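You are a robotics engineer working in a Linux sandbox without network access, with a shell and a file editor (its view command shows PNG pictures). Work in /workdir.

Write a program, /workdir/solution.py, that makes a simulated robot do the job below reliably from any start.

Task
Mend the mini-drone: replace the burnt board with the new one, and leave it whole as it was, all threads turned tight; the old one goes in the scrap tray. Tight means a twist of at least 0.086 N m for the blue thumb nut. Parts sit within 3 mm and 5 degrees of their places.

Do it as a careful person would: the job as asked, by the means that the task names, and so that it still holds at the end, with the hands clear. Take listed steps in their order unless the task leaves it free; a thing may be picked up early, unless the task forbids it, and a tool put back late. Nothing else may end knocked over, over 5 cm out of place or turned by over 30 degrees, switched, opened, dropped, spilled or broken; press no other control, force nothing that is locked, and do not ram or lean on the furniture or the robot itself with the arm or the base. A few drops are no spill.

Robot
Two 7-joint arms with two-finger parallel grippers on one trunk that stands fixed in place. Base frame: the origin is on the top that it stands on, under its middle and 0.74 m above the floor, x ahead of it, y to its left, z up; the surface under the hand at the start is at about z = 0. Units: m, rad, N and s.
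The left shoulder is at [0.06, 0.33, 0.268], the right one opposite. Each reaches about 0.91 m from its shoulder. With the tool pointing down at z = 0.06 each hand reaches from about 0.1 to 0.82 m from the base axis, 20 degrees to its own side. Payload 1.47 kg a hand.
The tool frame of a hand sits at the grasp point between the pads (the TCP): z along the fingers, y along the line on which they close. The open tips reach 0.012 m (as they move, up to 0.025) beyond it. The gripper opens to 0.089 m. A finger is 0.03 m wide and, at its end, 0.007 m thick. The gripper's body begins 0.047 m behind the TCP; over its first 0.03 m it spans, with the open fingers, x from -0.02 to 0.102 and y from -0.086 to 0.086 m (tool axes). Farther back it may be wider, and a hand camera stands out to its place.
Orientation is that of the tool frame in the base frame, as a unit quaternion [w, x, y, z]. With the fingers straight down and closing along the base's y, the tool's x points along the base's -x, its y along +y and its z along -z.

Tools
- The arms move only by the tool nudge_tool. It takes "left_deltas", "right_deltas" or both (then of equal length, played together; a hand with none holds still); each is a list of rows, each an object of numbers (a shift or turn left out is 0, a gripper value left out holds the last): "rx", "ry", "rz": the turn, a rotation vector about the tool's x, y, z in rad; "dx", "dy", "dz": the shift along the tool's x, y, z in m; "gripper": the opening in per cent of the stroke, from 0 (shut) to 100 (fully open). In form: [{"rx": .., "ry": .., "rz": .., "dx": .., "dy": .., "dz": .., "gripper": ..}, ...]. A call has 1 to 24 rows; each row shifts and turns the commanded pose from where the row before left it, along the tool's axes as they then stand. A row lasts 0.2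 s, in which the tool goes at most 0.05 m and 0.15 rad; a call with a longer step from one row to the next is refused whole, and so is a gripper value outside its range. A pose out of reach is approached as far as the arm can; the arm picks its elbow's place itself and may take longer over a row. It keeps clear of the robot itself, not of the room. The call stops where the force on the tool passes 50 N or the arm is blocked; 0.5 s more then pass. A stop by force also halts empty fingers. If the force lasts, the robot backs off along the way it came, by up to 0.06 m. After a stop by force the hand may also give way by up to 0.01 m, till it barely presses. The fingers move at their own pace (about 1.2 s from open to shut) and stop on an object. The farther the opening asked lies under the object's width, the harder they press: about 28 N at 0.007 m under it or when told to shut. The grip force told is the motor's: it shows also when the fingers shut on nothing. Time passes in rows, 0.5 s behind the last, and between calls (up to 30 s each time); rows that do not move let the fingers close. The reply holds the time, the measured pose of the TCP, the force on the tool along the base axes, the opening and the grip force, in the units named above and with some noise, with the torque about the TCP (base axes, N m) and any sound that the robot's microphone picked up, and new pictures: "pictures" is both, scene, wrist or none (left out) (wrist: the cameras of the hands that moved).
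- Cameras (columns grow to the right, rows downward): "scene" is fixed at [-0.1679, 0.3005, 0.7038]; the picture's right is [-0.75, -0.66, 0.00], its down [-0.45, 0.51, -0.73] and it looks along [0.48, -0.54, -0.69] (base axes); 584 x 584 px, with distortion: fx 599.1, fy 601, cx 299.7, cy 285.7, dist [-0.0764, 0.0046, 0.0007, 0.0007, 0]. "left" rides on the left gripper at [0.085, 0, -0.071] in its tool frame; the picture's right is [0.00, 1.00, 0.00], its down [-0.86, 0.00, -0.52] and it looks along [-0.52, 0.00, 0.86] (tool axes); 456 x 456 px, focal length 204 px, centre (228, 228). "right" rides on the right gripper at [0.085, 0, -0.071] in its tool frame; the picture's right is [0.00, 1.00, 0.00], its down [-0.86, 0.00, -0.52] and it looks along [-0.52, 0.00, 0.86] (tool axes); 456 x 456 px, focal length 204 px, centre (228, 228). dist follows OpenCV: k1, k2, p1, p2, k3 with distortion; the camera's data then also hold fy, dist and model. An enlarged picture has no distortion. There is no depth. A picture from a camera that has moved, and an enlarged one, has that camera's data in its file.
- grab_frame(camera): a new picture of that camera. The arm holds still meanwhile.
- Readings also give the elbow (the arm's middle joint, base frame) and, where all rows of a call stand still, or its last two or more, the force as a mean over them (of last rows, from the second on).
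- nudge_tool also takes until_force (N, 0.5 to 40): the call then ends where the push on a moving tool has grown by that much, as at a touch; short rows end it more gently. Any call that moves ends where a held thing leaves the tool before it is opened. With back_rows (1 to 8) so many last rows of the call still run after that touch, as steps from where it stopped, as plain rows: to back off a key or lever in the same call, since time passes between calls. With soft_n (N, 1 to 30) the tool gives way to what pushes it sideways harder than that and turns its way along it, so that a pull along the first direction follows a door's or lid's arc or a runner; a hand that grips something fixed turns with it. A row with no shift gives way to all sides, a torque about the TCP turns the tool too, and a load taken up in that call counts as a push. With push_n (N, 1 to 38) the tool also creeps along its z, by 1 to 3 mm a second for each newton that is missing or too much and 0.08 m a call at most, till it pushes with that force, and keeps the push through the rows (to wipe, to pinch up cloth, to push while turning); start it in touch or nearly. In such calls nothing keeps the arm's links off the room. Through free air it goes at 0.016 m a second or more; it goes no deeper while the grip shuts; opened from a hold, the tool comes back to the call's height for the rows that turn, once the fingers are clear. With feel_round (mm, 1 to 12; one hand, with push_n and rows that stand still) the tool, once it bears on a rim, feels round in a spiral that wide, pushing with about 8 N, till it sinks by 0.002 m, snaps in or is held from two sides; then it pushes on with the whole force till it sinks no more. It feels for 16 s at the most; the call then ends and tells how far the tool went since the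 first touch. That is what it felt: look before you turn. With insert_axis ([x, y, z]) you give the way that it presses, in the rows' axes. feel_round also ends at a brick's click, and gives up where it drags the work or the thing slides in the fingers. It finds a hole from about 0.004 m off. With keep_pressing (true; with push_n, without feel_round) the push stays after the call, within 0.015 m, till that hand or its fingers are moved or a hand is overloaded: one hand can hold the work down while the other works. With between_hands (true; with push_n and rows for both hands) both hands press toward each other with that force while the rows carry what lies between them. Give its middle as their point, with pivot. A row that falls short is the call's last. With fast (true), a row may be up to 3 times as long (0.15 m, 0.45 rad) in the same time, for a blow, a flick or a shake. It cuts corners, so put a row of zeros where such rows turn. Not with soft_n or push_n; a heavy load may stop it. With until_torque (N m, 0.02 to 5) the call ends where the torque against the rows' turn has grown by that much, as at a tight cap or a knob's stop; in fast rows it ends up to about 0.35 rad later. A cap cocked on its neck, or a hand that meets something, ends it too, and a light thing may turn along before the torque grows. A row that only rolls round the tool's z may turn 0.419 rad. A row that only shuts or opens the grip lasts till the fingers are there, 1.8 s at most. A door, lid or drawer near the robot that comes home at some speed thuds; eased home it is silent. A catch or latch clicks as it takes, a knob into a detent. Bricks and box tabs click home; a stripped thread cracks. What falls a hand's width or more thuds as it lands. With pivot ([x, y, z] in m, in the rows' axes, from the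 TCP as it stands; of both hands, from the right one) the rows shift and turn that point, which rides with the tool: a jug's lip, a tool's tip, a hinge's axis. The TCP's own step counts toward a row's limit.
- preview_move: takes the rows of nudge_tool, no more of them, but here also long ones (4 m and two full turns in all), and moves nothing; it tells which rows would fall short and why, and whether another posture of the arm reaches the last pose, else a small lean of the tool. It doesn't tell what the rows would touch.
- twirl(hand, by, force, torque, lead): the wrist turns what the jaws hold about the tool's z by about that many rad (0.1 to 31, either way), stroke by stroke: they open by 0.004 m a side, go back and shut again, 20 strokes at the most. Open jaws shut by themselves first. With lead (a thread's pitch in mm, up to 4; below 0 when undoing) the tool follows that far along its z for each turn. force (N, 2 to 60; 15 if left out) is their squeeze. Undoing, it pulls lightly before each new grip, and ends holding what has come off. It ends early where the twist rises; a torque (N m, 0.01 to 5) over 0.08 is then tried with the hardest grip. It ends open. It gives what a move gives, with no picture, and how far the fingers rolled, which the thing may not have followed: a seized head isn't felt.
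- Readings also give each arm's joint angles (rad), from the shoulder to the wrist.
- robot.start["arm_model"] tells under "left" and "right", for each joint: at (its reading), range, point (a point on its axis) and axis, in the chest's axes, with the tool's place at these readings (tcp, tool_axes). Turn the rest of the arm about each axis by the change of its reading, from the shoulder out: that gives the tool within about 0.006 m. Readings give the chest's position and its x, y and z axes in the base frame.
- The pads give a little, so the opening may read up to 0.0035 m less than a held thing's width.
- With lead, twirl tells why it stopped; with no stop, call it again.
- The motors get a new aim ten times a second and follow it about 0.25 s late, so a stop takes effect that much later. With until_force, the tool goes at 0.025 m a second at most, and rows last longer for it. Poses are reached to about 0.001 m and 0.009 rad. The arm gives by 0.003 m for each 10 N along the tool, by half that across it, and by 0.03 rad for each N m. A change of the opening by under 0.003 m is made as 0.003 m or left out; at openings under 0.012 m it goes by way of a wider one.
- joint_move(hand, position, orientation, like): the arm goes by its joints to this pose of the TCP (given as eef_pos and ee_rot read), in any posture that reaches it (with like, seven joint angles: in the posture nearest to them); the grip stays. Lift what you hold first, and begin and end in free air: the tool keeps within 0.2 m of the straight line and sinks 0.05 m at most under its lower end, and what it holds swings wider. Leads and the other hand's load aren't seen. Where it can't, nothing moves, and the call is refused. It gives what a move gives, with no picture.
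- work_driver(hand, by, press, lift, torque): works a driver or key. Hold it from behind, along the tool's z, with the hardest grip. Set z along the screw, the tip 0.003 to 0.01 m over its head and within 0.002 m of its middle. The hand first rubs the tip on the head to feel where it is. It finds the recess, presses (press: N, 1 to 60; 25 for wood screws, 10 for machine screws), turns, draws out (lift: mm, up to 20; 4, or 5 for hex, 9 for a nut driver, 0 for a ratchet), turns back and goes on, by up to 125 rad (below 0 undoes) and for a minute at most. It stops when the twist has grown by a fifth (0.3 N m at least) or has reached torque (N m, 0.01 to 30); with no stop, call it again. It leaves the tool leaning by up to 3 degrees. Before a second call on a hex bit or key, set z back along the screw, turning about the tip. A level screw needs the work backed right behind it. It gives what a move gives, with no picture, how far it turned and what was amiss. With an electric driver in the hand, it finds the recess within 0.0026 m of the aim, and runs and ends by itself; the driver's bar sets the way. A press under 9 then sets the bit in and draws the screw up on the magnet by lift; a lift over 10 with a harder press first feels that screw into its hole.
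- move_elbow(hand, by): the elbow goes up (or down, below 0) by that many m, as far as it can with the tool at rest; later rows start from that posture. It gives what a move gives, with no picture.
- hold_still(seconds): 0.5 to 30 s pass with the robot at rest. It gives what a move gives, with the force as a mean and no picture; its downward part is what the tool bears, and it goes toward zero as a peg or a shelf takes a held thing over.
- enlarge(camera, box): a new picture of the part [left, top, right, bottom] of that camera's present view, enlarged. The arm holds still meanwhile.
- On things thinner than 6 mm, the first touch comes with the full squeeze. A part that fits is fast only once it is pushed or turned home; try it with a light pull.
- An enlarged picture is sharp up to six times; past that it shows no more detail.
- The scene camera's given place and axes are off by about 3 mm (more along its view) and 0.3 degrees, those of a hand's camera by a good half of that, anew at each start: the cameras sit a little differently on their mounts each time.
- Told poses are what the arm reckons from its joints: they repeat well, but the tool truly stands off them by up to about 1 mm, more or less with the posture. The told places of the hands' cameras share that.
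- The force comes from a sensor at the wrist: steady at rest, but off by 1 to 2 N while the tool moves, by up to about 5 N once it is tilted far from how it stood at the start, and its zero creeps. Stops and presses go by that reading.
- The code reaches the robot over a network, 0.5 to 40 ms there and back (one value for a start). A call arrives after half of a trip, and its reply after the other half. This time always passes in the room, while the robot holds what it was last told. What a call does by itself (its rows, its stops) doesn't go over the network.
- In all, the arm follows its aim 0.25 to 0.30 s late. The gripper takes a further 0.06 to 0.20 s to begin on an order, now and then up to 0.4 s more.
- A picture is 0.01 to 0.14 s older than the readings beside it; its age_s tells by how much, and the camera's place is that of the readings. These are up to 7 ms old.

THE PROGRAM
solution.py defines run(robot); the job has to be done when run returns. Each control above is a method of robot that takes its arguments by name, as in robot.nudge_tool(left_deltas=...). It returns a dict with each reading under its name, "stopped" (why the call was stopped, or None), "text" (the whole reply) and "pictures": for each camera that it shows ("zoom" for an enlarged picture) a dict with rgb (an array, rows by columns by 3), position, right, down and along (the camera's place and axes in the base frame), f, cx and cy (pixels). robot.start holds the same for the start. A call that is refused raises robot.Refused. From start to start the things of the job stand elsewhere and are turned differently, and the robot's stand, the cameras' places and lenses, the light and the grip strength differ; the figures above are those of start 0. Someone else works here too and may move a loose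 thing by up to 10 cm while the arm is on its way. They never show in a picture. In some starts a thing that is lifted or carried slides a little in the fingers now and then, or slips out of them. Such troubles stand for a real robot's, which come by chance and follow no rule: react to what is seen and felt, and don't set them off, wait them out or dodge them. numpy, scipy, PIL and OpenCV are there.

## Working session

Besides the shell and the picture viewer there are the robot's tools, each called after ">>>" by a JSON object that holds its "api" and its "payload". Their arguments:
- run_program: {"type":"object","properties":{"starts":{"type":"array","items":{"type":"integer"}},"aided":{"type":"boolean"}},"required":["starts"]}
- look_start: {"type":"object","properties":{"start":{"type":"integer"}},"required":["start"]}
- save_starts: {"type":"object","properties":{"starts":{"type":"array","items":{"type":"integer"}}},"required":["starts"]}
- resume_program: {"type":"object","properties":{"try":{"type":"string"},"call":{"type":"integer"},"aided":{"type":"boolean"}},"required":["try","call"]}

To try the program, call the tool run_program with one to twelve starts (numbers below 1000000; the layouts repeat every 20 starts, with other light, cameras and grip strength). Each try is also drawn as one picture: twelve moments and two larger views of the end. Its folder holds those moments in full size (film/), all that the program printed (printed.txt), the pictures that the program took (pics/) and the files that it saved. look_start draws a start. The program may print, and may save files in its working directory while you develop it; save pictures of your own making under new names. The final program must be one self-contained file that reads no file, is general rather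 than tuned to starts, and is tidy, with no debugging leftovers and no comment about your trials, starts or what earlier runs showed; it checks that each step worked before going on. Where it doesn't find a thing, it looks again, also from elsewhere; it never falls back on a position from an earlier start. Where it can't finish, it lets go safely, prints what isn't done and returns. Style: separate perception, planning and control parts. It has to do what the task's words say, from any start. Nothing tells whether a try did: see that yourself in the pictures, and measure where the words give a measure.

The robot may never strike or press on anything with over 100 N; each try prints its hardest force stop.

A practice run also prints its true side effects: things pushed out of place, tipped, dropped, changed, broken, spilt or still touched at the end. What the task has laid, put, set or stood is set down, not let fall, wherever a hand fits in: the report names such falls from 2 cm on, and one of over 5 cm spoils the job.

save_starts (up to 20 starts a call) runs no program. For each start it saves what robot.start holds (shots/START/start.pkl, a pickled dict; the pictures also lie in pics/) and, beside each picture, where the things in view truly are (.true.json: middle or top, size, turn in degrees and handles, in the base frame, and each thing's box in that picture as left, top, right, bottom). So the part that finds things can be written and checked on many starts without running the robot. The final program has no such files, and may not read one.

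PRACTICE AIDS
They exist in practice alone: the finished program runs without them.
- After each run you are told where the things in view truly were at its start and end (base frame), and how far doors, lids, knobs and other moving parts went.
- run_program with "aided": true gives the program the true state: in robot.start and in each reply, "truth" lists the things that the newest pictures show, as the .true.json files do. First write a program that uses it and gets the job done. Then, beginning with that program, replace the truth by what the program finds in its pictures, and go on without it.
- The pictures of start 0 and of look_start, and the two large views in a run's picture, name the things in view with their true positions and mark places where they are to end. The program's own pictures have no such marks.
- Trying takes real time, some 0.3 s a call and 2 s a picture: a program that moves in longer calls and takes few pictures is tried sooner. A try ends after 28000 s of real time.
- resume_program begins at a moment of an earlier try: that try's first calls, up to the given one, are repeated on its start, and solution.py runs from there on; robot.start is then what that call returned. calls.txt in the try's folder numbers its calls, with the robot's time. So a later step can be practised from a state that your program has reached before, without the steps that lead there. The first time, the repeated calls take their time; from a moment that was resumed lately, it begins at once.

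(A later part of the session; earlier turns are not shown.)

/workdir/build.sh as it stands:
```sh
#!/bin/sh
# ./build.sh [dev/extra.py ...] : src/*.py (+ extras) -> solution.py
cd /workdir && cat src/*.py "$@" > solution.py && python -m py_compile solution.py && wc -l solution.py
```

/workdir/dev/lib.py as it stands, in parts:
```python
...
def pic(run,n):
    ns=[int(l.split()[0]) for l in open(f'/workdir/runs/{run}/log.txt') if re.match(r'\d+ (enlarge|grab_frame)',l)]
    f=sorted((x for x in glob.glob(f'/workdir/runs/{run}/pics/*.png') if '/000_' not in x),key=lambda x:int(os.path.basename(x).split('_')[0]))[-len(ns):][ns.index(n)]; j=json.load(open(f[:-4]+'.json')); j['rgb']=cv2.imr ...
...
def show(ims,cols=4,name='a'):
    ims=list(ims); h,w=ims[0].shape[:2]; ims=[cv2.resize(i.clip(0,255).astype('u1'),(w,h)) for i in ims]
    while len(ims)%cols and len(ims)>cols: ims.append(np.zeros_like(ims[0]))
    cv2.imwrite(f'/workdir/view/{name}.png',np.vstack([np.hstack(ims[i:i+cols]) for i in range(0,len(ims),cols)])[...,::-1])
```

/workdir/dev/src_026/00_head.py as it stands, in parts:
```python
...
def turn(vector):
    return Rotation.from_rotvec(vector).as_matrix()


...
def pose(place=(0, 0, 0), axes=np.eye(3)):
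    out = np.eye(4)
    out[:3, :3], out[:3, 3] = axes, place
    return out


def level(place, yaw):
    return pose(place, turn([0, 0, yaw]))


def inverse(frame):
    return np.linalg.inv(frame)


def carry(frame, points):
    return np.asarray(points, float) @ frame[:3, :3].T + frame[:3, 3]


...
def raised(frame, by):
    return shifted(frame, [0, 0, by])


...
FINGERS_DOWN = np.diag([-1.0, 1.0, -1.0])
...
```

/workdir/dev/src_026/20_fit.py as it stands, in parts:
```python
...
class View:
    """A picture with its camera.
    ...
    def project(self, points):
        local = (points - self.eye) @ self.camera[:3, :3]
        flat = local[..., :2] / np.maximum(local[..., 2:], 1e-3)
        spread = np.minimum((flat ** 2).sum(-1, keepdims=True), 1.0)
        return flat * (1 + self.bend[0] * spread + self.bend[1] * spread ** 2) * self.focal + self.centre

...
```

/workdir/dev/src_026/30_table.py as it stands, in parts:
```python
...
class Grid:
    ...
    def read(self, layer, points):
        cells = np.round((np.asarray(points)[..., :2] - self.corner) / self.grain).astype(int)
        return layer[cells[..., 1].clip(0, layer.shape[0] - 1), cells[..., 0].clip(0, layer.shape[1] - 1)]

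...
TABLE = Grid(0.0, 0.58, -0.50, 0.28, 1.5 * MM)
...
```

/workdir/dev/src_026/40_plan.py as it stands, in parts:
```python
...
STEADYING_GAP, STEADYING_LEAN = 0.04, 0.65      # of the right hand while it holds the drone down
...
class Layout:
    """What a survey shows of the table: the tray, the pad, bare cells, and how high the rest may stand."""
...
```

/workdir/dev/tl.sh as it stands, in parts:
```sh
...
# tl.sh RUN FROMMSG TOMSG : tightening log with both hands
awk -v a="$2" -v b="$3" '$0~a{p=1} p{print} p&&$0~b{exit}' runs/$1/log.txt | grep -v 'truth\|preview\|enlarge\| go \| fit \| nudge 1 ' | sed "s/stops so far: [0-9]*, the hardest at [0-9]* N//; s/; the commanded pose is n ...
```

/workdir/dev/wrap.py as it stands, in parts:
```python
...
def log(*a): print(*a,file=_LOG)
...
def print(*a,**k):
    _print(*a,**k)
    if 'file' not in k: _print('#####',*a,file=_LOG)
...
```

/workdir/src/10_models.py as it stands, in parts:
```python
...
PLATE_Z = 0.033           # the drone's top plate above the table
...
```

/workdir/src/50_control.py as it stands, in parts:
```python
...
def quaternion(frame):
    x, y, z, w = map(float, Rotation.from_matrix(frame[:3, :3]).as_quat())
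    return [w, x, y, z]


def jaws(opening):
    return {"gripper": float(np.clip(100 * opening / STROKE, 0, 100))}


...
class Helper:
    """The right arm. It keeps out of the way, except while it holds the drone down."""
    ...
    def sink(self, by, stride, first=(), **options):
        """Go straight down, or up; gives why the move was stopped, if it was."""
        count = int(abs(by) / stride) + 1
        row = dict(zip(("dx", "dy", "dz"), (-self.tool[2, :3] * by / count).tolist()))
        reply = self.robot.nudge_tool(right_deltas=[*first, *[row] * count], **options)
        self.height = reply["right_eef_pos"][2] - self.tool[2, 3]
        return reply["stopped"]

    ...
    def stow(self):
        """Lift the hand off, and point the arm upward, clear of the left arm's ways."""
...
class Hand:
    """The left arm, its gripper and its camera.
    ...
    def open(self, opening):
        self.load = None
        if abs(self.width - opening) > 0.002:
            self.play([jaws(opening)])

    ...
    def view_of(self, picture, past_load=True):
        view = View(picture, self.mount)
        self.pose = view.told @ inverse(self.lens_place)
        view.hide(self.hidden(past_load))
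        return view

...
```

```bash
cd /workdir; awk 'NR>=519 && NR<=602' runs/039_start103/log.txt | grep -v "fit \|preview\|  go " | sed 's/stops so far: [0-9]*, the hardest at [0-9]* N//; s/ T \[[^]]*\]//' | cut -c1-190; awk 'NR>=120 && NR<=148' runs/039_start103/log.txt | grep -v "fit \|preview\|  go " | sed 's/stops so far: [0-9]*, the hardest at [0-9]* N//; s/ T \[[^]]*\]//' | cut -c1-190
```

```text
##### done: put on the canopy
274 move_ 0  {'hand': 'left', 'by': 0.2} t=443.0 [0.2371, -0.1133, 0.1533] q7 1.218 [1.2, 0.1, 0.0, 2.1, 0.0, 0.9, 1.2] E [0.092, 0.2509, 0.5531] w 0.0581 F [-0.8, -0.5, -0.7] left hand out 
276 nudge 9   t=445.4 [0.2761, -0.2395, 0.1161] q7 1.23 w 0.0581 F [-0.31, -0.39, -0.71] 
277 enlarge {'camera': 'left', 'box': [186, 100, 266, 180]}
278 nudge 7   t=447.5 [0.3354, -0.2376, 0.1162] q7 1.138 w 0.0581 F [-0.34, -0.44, -0.41] 
279 enlarge {'camera': 'left', 'box': [188, 167, 264, 243]}
281 nudge 1 [29]  t=449.5 [0.3354, -0.2376, 0.1161] q7 1.138 w 0.0261 F [-0.58, -0.43, -0.45] 
282 nudge 18   t=453.7 [0.3398, -0.2378, 0.0824] q7 -0.218 E [0.1917, 0.1359, 0.451] w 0.0261 F [-0.38, -0.48, -0.57] 
283 hold_ 0  {'seconds': 0.5} t=454.7 [0.3398, -0.2378, 0.0824] q7 -0.218 E [0.1917, 0.1359, 0.451] w 0.0261 F [-0.47, -0.36, -0.46] 
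    weight 0.16
284 enlarge {'camera': 'left', 'box': [188, 184, 264, 260]}
285 nudge 7   t=456.7 [0.3388, -0.2374, 0.0408] q7 -0.211 w 0.0261 F [-0.24, -0.39, -0.47] 
286 nudge 10  {'until_force': 3.0} t=459.3 [0.3384, -0.2384, 0.0267] q7 -0.208 w 0.0261 F [-0.1, -0.5, -0.9] 
    held_as [-0.4926  0.     27.9682] -0.2
287 nudge 1 [0]  t=460.7 [0.3384, -0.2381, 0.0273] q7 -0.208 w 0.0155 F [-0.69, -0.51, -0.18] 
288 enlarge {'camera': 'left', 'box': [188, 231, 264, 307]}
    check_grip (0.0, array([-0.4926,  0.    , 27.9682]), np.float64(-0.2))
289 nudge 7   t=462.8 [0.3399, -0.2375, 0.0669] q7 -0.215 w 0.0155 F [-0.6, -0.1, -0.7] 
290 enlarge {'camera': 'left', 'box': [189, 230, 265, 306]}
    check_grip (0.08, array([-0.4926,  0.    , 27.9682]), np.float64(-0.2))
292 nudge 17   t=466.8 [0.2189, -0.0551, 0.1522] q7 -0.101 E [0.0651, 0.298, 0.5639] w 0.0155 F [-0.67, -0.22, -0.67] 
293 enlarge {'camera': 'left', 'box': [148, 60, 307, 219]}
294 nudge 10   t=469.5 [0.2063, -0.1139, 0.0965] q7 0.075 w 0.0155 F [-0.41, -0.66, -0.4] 
295 enlarge {'camera': 'left', 'box': [189, 230, 265, 306]}
    check_grip (0.12, array([-0.4926,  0.    , 27.9682]), np.float64(-0.2))
296 nudge 5   t=471.2 [0.2064, -0.1139, 0.0921] q7 0.079 w 0.0155 F [-0.54, -0.62, -0.24] 
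297 nudge 8  {'until_force': 3.0} t=473.3 [0.2064, -0.1143, 0.0845] q7 0.087 w 0.0155 F [-0.8, -1.0, 0.3] stopped in row 8 (left hand): the force on the tool changed by as much as was asked;
    lower -0.47
298 nudge 1 [29]  t=474.6 [0.2063, -0.1142, 0.0844] q7 0.087 w 0.0257 F [-0.63, -0.79, -0.03] 
299 nudge 4   t=476.0 [0.2061, -0.1142, 0.1243] q7 0.052 w 0.0257 F [-0.9, -0.5, -0.5] 
301 nudge 9   t=478.4 [0.1872, -0.0559, 0.1681] q7 -0.056 w 0.0257 F [-0.64, -0.33, -0.46] 
302 enlarge {'camera': 'left', 'box': [172, 84, 282, 194]}
303 nudge 7   t=480.5 [0.206, -0.1137, 0.1686] q7 0.023 w 0.0257 F [-0.52, -0.51, -0.27] 
304 enlarge {'camera': 'left', 'box': [181, 161, 273, 253]}
    seat_error [0.6968 3.9099 0.    ]
##### done: put on the first nut
69 hold_ 0  {'seconds': 0.5} t=128.0 [0.2067, -0.1159, 0.0881] q7 2.627 E [0.0999, 0.2251, 0.5439] w 0.0158 F [-0.02, 0.22, -0.21] 
    weight 0.05
70 nudge 2   t=129.0 [0.2065, -0.1162, 0.0847] q7 2.627 w 0.0158 F [-0.2, 0.1, -0.2] 
    held_as [-1.0897 -0.     27.6966] 0.3
71 nudge 1 [0]  t=129.8 [0.2065, -0.1163, 0.085] q7 2.627 w 0.0158 F [-0.09, 0.09, -0.11] 
72 enlarge {'camera': 'left', 'box': [188, 232, 264, 308]}
    check_grip (0.0, array([-1.0897, -0.    , 27.6966]), np.float64(0.3))
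73 nudge 3   t=131.1 [0.207, -0.1164, 0.0973] q7 2.625 w 0.0158 F [-0.1, 0.0, -0.5] 
74 hold_ 0  {'seconds': 0.5} t=132.1 [0.2069, -0.1163, 0.097] q7 2.625 E [0.0979, 0.23, 0.5461] w 0.0158 F [-0.15, 0.18, -0.52] 
    weight 0.36
76 nudge 24   t=139.6 [0.3365, -0.2377, 0.0728] q7 0.489 E [0.1879, 0.1351, 0.453] w 0.0158 F [-0.06, 0.02, -0.51] 
77 enlarge {'camera': 'left', 'box': [188, 230, 264, 306]}
    check_grip (0.1, array([-1.0897, -0.    , 27.6966]), np.float64(0.3))
78 nudge 7  {'until_force': 6} t=141.6 [0.3368, -0.2381, 0.0431] q7 0.496 [0.9, 0.8, 0.2, 1.5, -0.2, 0.9, 0.5] w 0.0158 F [0.0, -0.1, 0.0] 
79 nudge 6   t=143.4 [0.3367, -0.238, 0.0397] q7 0.496 w 0.0158 F [0.03, -0.12, -0.29] 
80 nudge 12  {'until_force': 3.0} t=146.3 [0.3368, -0.2386, 0.0274] q7 0.499 w 0.0158 F [0.0, -0.1, 0.1] stopped in row 12 (left hand): the force on the tool changed by as much as was asked;
    lower -0.3
81 nudge 1 [29]  t=147.5 [0.3368, -0.2386, 0.0273] q7 0.499 w 0.0261 F [-0.11, -0.03, -0.23] 
82 nudge 4   t=148.9 [0.3367, -0.2376, 0.0671] q7 0.49 w 0.0261 F [-0.2, -0.1, -0.2] 
##### done: take off the first nut
```

```bash
cd /workdir; cat > dev/x11.py <<'E'

def run(robot):
    def leaf(tag):
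        r=robot.grab_frame(camera="scene")
        print(tag,[(t.get('centre'),t.get('yaw')) for t in r.get('truth') or [] if 'mini-drone leaflet' in t['name']])
    leaf('before')
    h=Helper(robot)
    axes=turn([0,0,np.radians(-60)+np.pi])@turn([0,-STEADYING_LEAN,0])@FINGERS_DOWN
    h.tool=pose([0.3008694321856579,-0.1974817907028984,0.17818380725121793-0.12],axes)
    r=robot.joint_move(hand="right",position=raised(h.tool,0.12)[:3,3].tolist(),orientation=quaternion(h.tool),like=h.AT_WORK)
    print(r['right_joint angles'],r['right_elbow'])
    leaf('hover')
    h.sink(h.HOVER-0.025,0.02,first=[jaws(STEADYING_GAP)],until_force=8); leaf('low')
    h.sink(h.height+0.006,0.0015,until_force=3); leaf('touch')
    h.stow(); leaf('stowed')
E
./build.sh dev/x11.py
```

```text
1894 solution.py
```

>>> {"api": "resume_program", "payload": {"try": "039_start103", "call": 341, "aided": true}}

```text
start 103: the program ran to its end; ended at 542 s after 10 calls; force stops 0; side effects: none; picture: runs/040_start103/film.png
truly, at the start (base frame, m): ducted frame middle [0.237, -0.117, 0.03], turned -91.0 degrees; new board middle [0.202, 0.12, 0.013], turned 38.0 degrees; drone canopy middle [0.238, -0.117, 0.043], turned -91.0 degrees; blue thumb nut middle [0.207, -0.117, 0.059], turned -91.0 degrees; blue thumb nut middle [0.269, -0.118, 0.059], turned -91.0 degrees; burnt board middle [0.238, -0.117, 0.038], turned -91.0 degrees; scrap tray top [0.23, -0.3, 0.004], turned -93.0 degrees; mini-drone leaflet middle [0.509, -0.219, 0.133], turned -77.0 degrees; lithium cell middle [0.381, 0.193, 0.041], turned -90.0 degrees; lithium cell middle [0.329, 0.193, 0.041], turned -90.0 degrees; scrap tray middle [0.23, -0.3, 0.011], turned -93.0 degrees;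 lithium cell middle [0.381, 0.245, 0.041], turned -90.0 degrees; lithium cell middle [0.329, 0.245, 0.041], turned -90.0 degrees; spares pad middle [0.217, 0.087, 0.004], turned -102.0 degrees; cell stand middle [0.355, 0.245, 0.009], turned -90.0 degrees; lithium cell middle [0.381, 0.297, 0.041], turned -90.0 degrees
truly, at the end (base frame, m): ducted frame middle [0.237, -0.114, 0.03], turned -88.0 degrees; drone canopy middle [0.238, -0.113, 0.043], turned -88.0 degrees; blue thumb nut middle [0.207, -0.114, 0.063], turned 27.0 degrees; blue thumb nut middle [0.269, -0.113, 0.063], turned 16.0 degrees; burnt board middle [0.227, -0.3, 0.009], turned -93.0 degrees; scrap tray top [0.23, -0.3, 0.004], turned -93.0 degrees; spares pad middle [0.217, 0.087, 0.004], turned -102.0 degrees; lithium cell middle [0.329, 0.193, 0.041], turned -90.0 degrees; red socket cap middle [0.243, 0.21, 0.014], turned -90.0 degrees; brass thumb nut middle [0.187, 0.21, 0.012], turned 90.0 degrees; lithium cell middle [0.381, 0.193, 0.041], turned -90.0 degrees; lithium cell middle [0.329, 0.245, 0.041], turned -90.0 degrees; small parts board middle [0.215, 0.245, 0.01], turned -90.0 degrees; lithium cell middle [0.381, 0.245, 0.041], turned -90.0 degrees; cell stand middle [0.355, 0.245, 0.009], turned -90.0 degrees; lithium cell middle [0.329, 0.297, 0.041], turned -90.0 degrees
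before []
[-0.026, -0.419, 0.07, 2.653, 0.614, 1.307, 0.791] [-0.011, -0.324, 0.557]
hover [([0.521, -0.211, 0.133], -81.0)]
low [([0.521, -0.211, 0.133], -81.0)]
touch [([0.521, -0.211, 0.133], -81.0)]
stowed []
```

```bash
cd /workdir; ls runs/040_start103/pics runs/040_start103/film | head -40; python - <<'E'
import cv2,glob,numpy as np
fs=sorted(glob.glob('runs/040_start103/pics/*scene.png'))
print(fs)
ims=[cv2.imread('runs/039_start103/pics/000_scene.png')]+[cv2.imread(f) for f in fs]
t=[cv2.resize(i[40:400,40:400],(420,420)) for i in ims[:6]]
while len(t)<6: t.append(t[0]*0)
cv2.imwrite('view/a.png',np.vstack([np.hstack(t[k:k+3]) for k in (0,3)]))
E
```

```text
runs/040_start103/film:
00_0s.png
01_29s.png
02_66s.png
03_94s.png
04_125s.png
05_155s.png
06_222s.png
07_280s.png
08_348s.png
09_435s.png
10_533s.png
11_542s.png

runs/040_start103/pics:
386_scene.json
386_scene.png
388_scene.json
388_scene.png
390_scene.json
390_scene.png
392_scene.json
392_scene.png
395_scene.json
395_scene.png
['runs/040_start103/pics/386_scene.png', 'runs/040_start103/pics/388_scene.png', 'runs/040_start103/pics/390_scene.png', 'runs/040_start103/pics/392_scene.png', 'runs/040_start103/pics/395_scene.png']
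```

View /workdir/view/a.png

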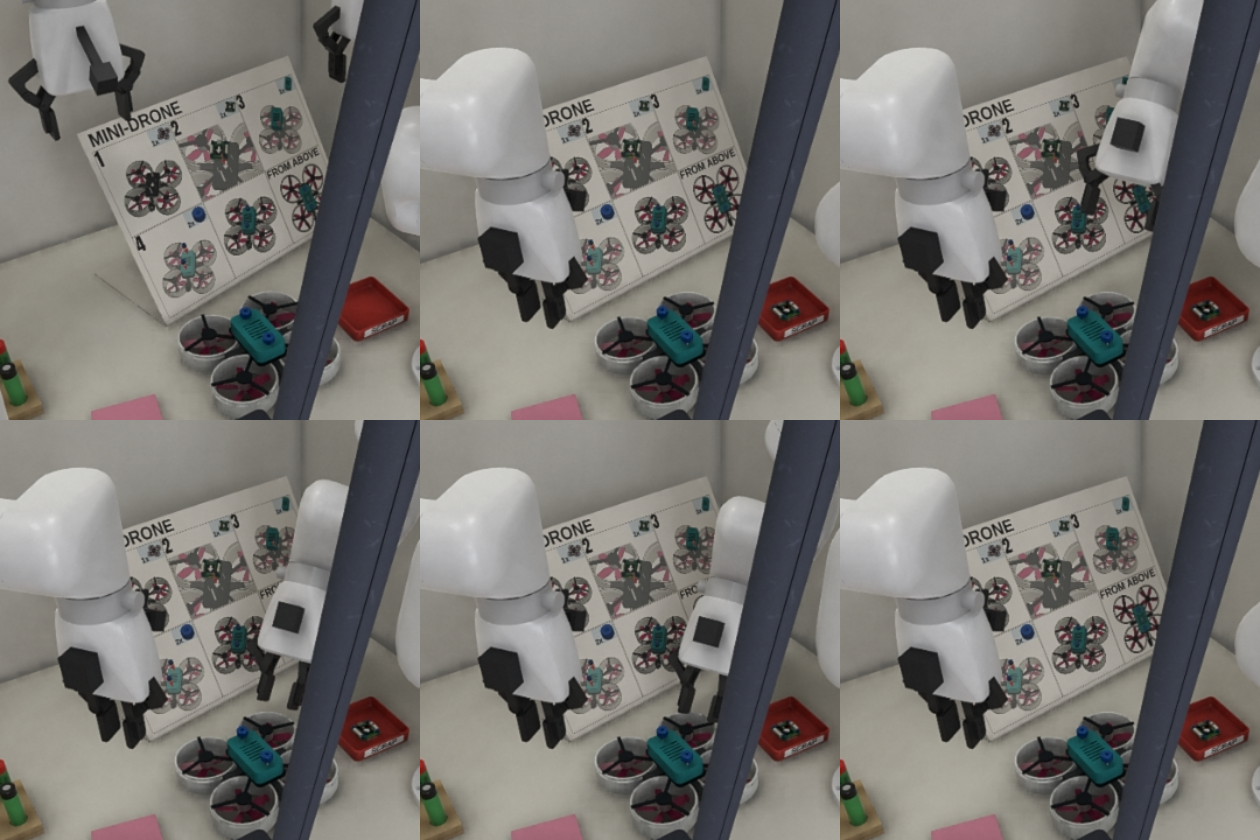

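```bash
cd /workdir; awk '(NR>=490 && NR<=519) || (NR>=602 && NR<=684)' runs/039_start103/log.txt | grep -v "fit \|preview\|  go " | sed 's/stops so far: [0-9]*, the hardest at [0-9]* N//; s/ T \[[^]]*\]//' | cut -c1-170; python - <<'E'
import cv2,glob,numpy as np
a=[cv2.imread(f'runs/039_start103/film/{n}') for n in ('00_0s.png','07_348s.png','08_435s.png','09_600s.png')]
t=[cv2.resize(i[120:260,180:320],(420,420),interpolation=cv2.INTER_CUBIC) for i in a]
cv2.imwrite('view/a.png',np.hstack(t))
E
```

```text
262 enlarge {'camera': 'left', 'box': [147, 61, 305, 219]}
263 nudge 10   t=428.4 [0.2366, -0.1132, 0.0983] q7 1.227 w 0.0449 F [-0.33, -0.38, -0.75] 
264 enlarge {'camera': 'left', 'box': [133, 173, 319, 359]}
    check_grip (0.21, array([ 0.0081,  0.    , 29.2012]), np.float64(-0.1))
265 nudge 5   t=430.1 [0.2368, -0.1134, 0.093] q7 1.21 w 0.0449 F [-0.6, -0.27, -0.76] 
266 nudge 24  {'until_force': 3.0} t=435.2 [0.2371, -0.1137, 0.0624] q7 1.211 E [0.1081, 0.207, 0.5349] w 0.0449 F [-0.5, 0.1, 0.4] stopped in row 23 (left hand): the for
    lower 0.2
267 nudge 1 [65]  t=436.4 [0.2362, -0.1131, 0.0627] q7 1.213 w 0.0581 F [-0.63, -0.32, -0.18] 
268 nudge 3   t=437.6 [0.2369, -0.1131, 0.1025] q7 1.215 w 0.0581 F [-0.4, -0.6, -0.9] 
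270 nudge 9   t=440.0 [0.1764, -0.1145, 0.153] q7 1.346 w 0.0581 F [-0.69, -0.16, -0.64] 
271 enlarge {'camera': 'left', 'box': [160, 73, 293, 206]}
272 nudge 7   t=442.0 [0.2371, -0.1133, 0.1533] q7 1.218 w 0.0581 F [-0.34, -0.55, -0.57] 
273 enlarge {'camera': 'left', 'box': [170, 150, 282, 262]}
    seat_error [ 0.7729 -0.0935  0.0507]
##### done: put on the canopy
##### done: put on the first nut
305 move_ 0  {'hand': 'left', 'by': 0.2} t=481.4 [0.206, -0.1137, 0.1686] q7 0.023 [0.9, 0.1, 0.4, 2.2, -0.0, 0.9, 0.0] E [0.0878, 0.266, 0.557] w 0.0257 F [-0.7, -0.3, -
307 nudge 14   t=484.9 [0.4021, 0.1131, 0.116] q7 -0.693 E [0.094, 0.308, 0.563] w 0.0257 F [-0.59, -0.28, -0.46] 
308 enlarge {'camera': 'left', 'box': [187, 100, 267, 180]}
309 nudge 7   t=486.9 [0.4206, 0.0561, 0.1159] q7 -0.595 w 0.0257 F [-0.23, -0.69, -0.48] 
310 enlarge {'camera': 'left', 'box': [189, 168, 265, 244]}
312 nudge 15   t=491.1 [0.4216, 0.0566, 0.0824] q7 0.538 E [0.144, 0.271, 0.5479] w 0.0257 F [-0.18, -0.46, -0.45] 
313 hold_ 0  {'seconds': 0.5} t=492.1 [0.4217, 0.0566, 0.0824] q7 0.538 E [0.144, 0.271, 0.5479] w 0.0257 F [-0.52, -0.45, -0.24] 
    weight -0.22
314 enlarge {'camera': 'left', 'box': [188, 186, 264, 262]}
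315 nudge 7   t=494.1 [0.4221, 0.0567, 0.0411] q7 0.531 w 0.0257 F [-0.45, -0.43, -0.4] 
316 nudge 10  {'until_force': 3.0} t=496.7 [0.422, 0.0571, 0.0272] q7 0.532 w 0.0257 F [-0.4, -0.1, -0.3] 
    held_as [-0.3931  0.     27.1983] 0.2
317 nudge 1 [0]  t=497.9 [0.422, 0.0571, 0.0271] q7 0.532 w 0.0155 F [-0.56, -0.3, -0.42] 
318 enlarge {'camera': 'left', 'box': [188, 232, 264, 308]}
    check_grip (0.0, array([-0.3931,  0.    , 27.1983]), np.float64(0.2))
319 nudge 6   t=499.7 [0.4217, 0.0563, 0.0673] q7 0.531 w 0.0155 F [-0.4, 0.0, -0.4] 
320 enlarge {'camera': 'left', 'box': [189, 232, 265, 308]}
    check_grip (0.05, array([-0.3931,  0.    , 27.1983]), np.float64(0.2))
322 nudge 18   t=504.0 [0.2112, -0.0583, 0.1525] q7 0.044 E [0.064, 0.299, 0.5639] w 0.0155 F [-0.73, -0.5, -0.52] 
323 enlarge {'camera': 'left', 'box': [147, 61, 305, 219]}
324 nudge 10   t=506.7 [0.2686, -0.1121, 0.096] q7 0.072 w 0.0155 F [-0.9, -0.51, -0.54] 
325 enlarge {'camera': 'left', 'box': [189, 232, 265, 308]}
    check_grip (0.03, array([-0.3931,  0.    , 27.1983]), np.float64(0.2))
326 nudge 5   t=508.4 [0.2687, -0.1128, 0.0914] q7 0.075 w 0.0155 F [-0.53, -0.58, -0.57] 
327 nudge 8  {'until_force': 3.0} t=510.4 [0.2692, -0.1126, 0.0839] q7 0.08 w 0.0155 F [-0.2, -1.4, -0.3] stopped in row 7 (left hand): the force on the tool changed by a
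    lower -0.3
328 nudge 1 [29]  t=511.3 [0.2691, -0.1125, 0.0838] q7 0.08 w 0.0257 F [-0.34, -0.67, -0.28] 
329 nudge 3   t=512.5 [0.2688, -0.1123, 0.1239] q7 0.056 w 0.0257 F [-0.6, -0.6, -0.4] 
331 nudge 9   t=514.9 [0.2431, -0.0573, 0.1685] q7 -0.021 w 0.0257 F [-0.76, -0.17, -0.49] 
332 enlarge {'camera': 'left', 'box': [172, 86, 281, 195]}
333 nudge 7   t=517.0 [0.2684, -0.1109, 0.1685] q7 0.035 w 0.0257 F [-0.52, -0.55, -0.39] 
334 enlarge {'camera': 'left', 'box': [180, 160, 272, 252]}
    seat_error [0.6588 3.7869 0.    ]
##### done: put on the second nut
```

View /workdir/view/a.png

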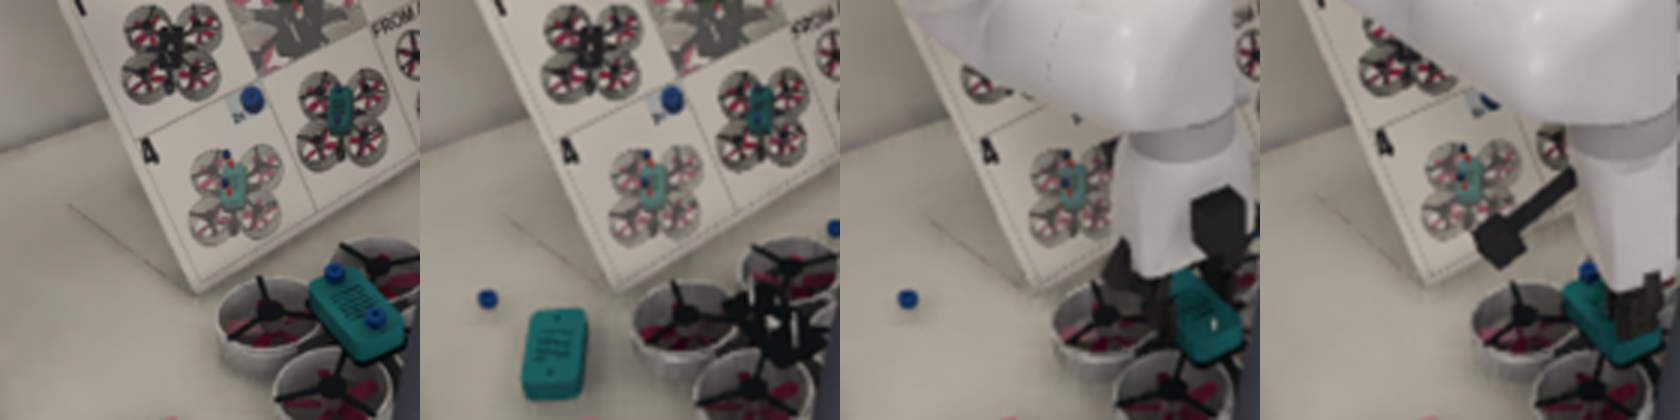

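```bash
cd /workdir; python - <<'E'
import cv2,json,numpy as np
exec(open('dev/lib.py').read())
j=json.load(open('runs/039_start103/pics/000_scene.json')); j['rgb']=cv2.imread('runs/039_start103/pics/000_scene.png')[...,::-1].copy()
v=View(j); im=j['rgb'].copy(); im=cv2.resize(im,None,fx=2,fy=2)
F=level([0.509,-0.219,0],np.radians(13))
for run,c in ((0.08,(255,0,0)),(0.11,(0,255,0)),(0.134,(0,0,255)),(0.16,(255,255,0)),(0.193,(255,0,255))):
    P_=carry(F,[[-0.0965,0.21,0],[-0.0965+run,0.21,0.265],[-0.0965+run,-0.21,0.265]])
    for p in v.project(P_): cv2.circle(im,tuple(((p+.5)*2).astype(int)),3,c,-1)
cv2.imwrite('view/a.png',im[100:800,150:850,::-1])
E
```

```text
(no output)
```

View /workdir/view/a.png

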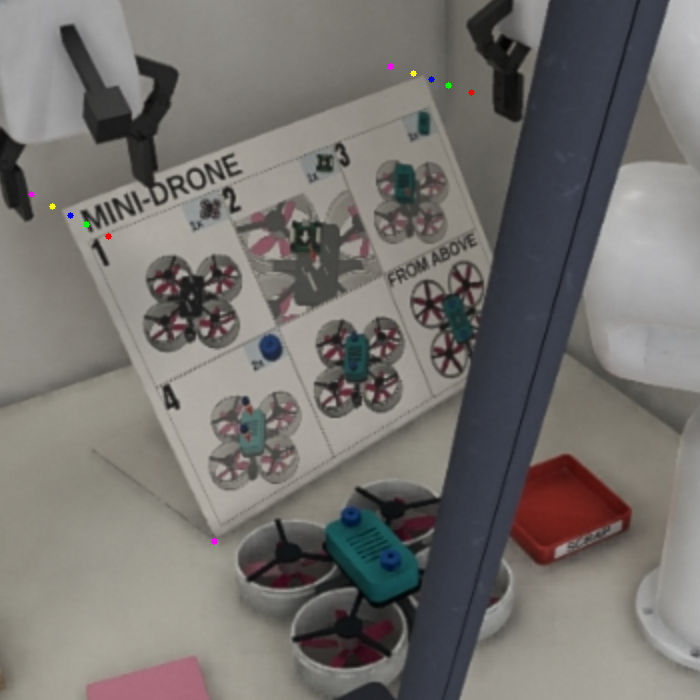

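```bash
cd /workdir; cat > dev/d20.py <<'E'
exec(open('/workdir/dev/lib.py').read())
LEAF=[(eval(re.search(r'\[[^]]*\]',l).group(0)),float(l.split()[-2])) for l in open('/workdir/layouts.txt') if 'mini-drone leaflet' in l]
def true_heights(k):
    (x,y,_),yaw=LEAF[k%20]
    p=carry(inverse(level([x,y,0],np.radians(yaw+90))),np.stack([TABLE.x,TABLE.y,0*TABLE.x],-1))
    d=p[...,0]+0.0965
    return (abs(p[...,1])<0.21)*(d>0)*(d<0.14)*d*1.9
def survey_of(run):
    L=open(f'/workdir/runs/{run}/log.txt').read().split('\n')
    ns=[int(l.split()[0]) for l in L if re.match(r'\d+ grab_frame',l)][1:3]
    views=[]
    hand=Hand.__new__(Hand); hand.load=None; hand.mount=np.zeros(6); hand.width=0.0888
    hand.lens_place=pose([0.085,0,-0.071],np.array([[0,1,0],[-0.857,0,-0.515],[-0.515,0,0.857]]).T)
    for n in ns: views.append(hand.view_of(pic(run,n)))
    m=re.search(r"survey \('\[([\d.]+) (-?[\d.]+) [^]]*\] y(-?[\d.]+)",'\n'.join(L))
    drone=level([float(m.group(1))*1e-3,float(m.group(2))*1e-3,PLATE_Z],np.radians(float(m.group(3))))
    return views,drone
RUNS=[os.path.basename(d) for r in ('025','026','039') for d in sorted(glob.glob(f'/workdir/runs/{r}_start*'))]
if __name__=='__main__':
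    ims=[]
    for run in RUNS:
        k=int(run.split('start')[1]); views,drone=survey_of(run); lay=Layout(views,drone); T=true_heights(k)
        under=(T-lay.heights)*(TABLE.y>-0.36)
        i=np.unravel_index(under.argmax(),T.shape)
        print(run,'under by',round(under.max()*1e3),'at',round(TABLE.x[i],2),round(TABLE.y[i],2),'area>15mm cm2',round((under>0.015).sum()*2.25e-2), 'over',round(np.median((lay.heights-T)[(T>0.03)&(T<0.15)])*1e3))
        im=np.stack([T,lay.heights,lay.heights],-1)/0.27*255
        ims.append(cv2.resize(np.rot90(im[::-1].transpose(1,0,2)[::-1],0),(260,194)))
    show(ims[:24],6)
E
python dev/d20.py | paste - -
```

```text
025_start20 under by 70 at 0.55 -0.36 area>15mm cm2 196 over 12	025_start21 under by 259 at 0.58 0.05 area>15mm cm2 191 over 9
025_start22 under by 41 at 0.58 -0.2 area>15mm cm2 91 over 8	025_start23 under by 110 at 0.5 -0.0 area>15mm cm2 116 over 20
025_start24 under by 107 at 0.43 0.0 area>15mm cm2 166 over 12	025_start25 under by 5 at 0.58 0.06 area>15mm cm2 0 over 21
025_start26 under by 97 at 0.58 0.12 area>15mm cm2 156 over 12	025_start27 under by 260 at 0.58 0.06 area>15mm cm2 84 over 12
025_start28 under by 36 at 0.58 -0.27 area>15mm cm2 76 over 13	025_start29 under by 42 at 0.54 -0.36 area>15mm cm2 128 over 16
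025_start30 under by 138 at 0.57 0.03 area>15mm cm2 138 over 17	025_start31 under by 45 at 0.58 -0.3 area>15mm cm2 123 over 15
026_start32 under by 41 at 0.5 -0.36 area>15mm cm2 155 over 14	026_start33 under by 86 at 0.5 0.06 area>15mm cm2 187 over 14
026_start34 under by 63 at 0.55 0.09 area>15mm cm2 129 over 17	026_start35 under by 4 at 0.58 0.05 area>15mm cm2 0 over 17
026_start36 under by 84 at 0.57 0.08 area>15mm cm2 221 over 10	026_start37 under by 27 at 0.58 -0.34 area>15mm cm2 13 over 13
026_start38 under by 48 at 0.57 -0.26 area>15mm cm2 190 over 13	026_start39 under by 29 at 0.58 0.09 area>15mm cm2 35 over 16
026_start41 under by 52 at 0.58 0.05 area>15mm cm2 176 over 11	026_start44 under by 42 at 0.5 -0.36 area>15mm cm2 144 over 16
026_start49 under by 41 at 0.58 -0.15 area>15mm cm2 148 over 14	026_start64 under by 104 at 0.51 -0.0 area>15mm cm2 207 over 8
039_start103 under by 180 at 0.5 -0.0 area>15mm cm2 170 over 13	039_start112 under by 37 at 0.5 -0.36 area>15mm cm2 109 over 21
039_start113 under by 88 at 0.5 0.06 area>15mm cm2 178 over 15	
```

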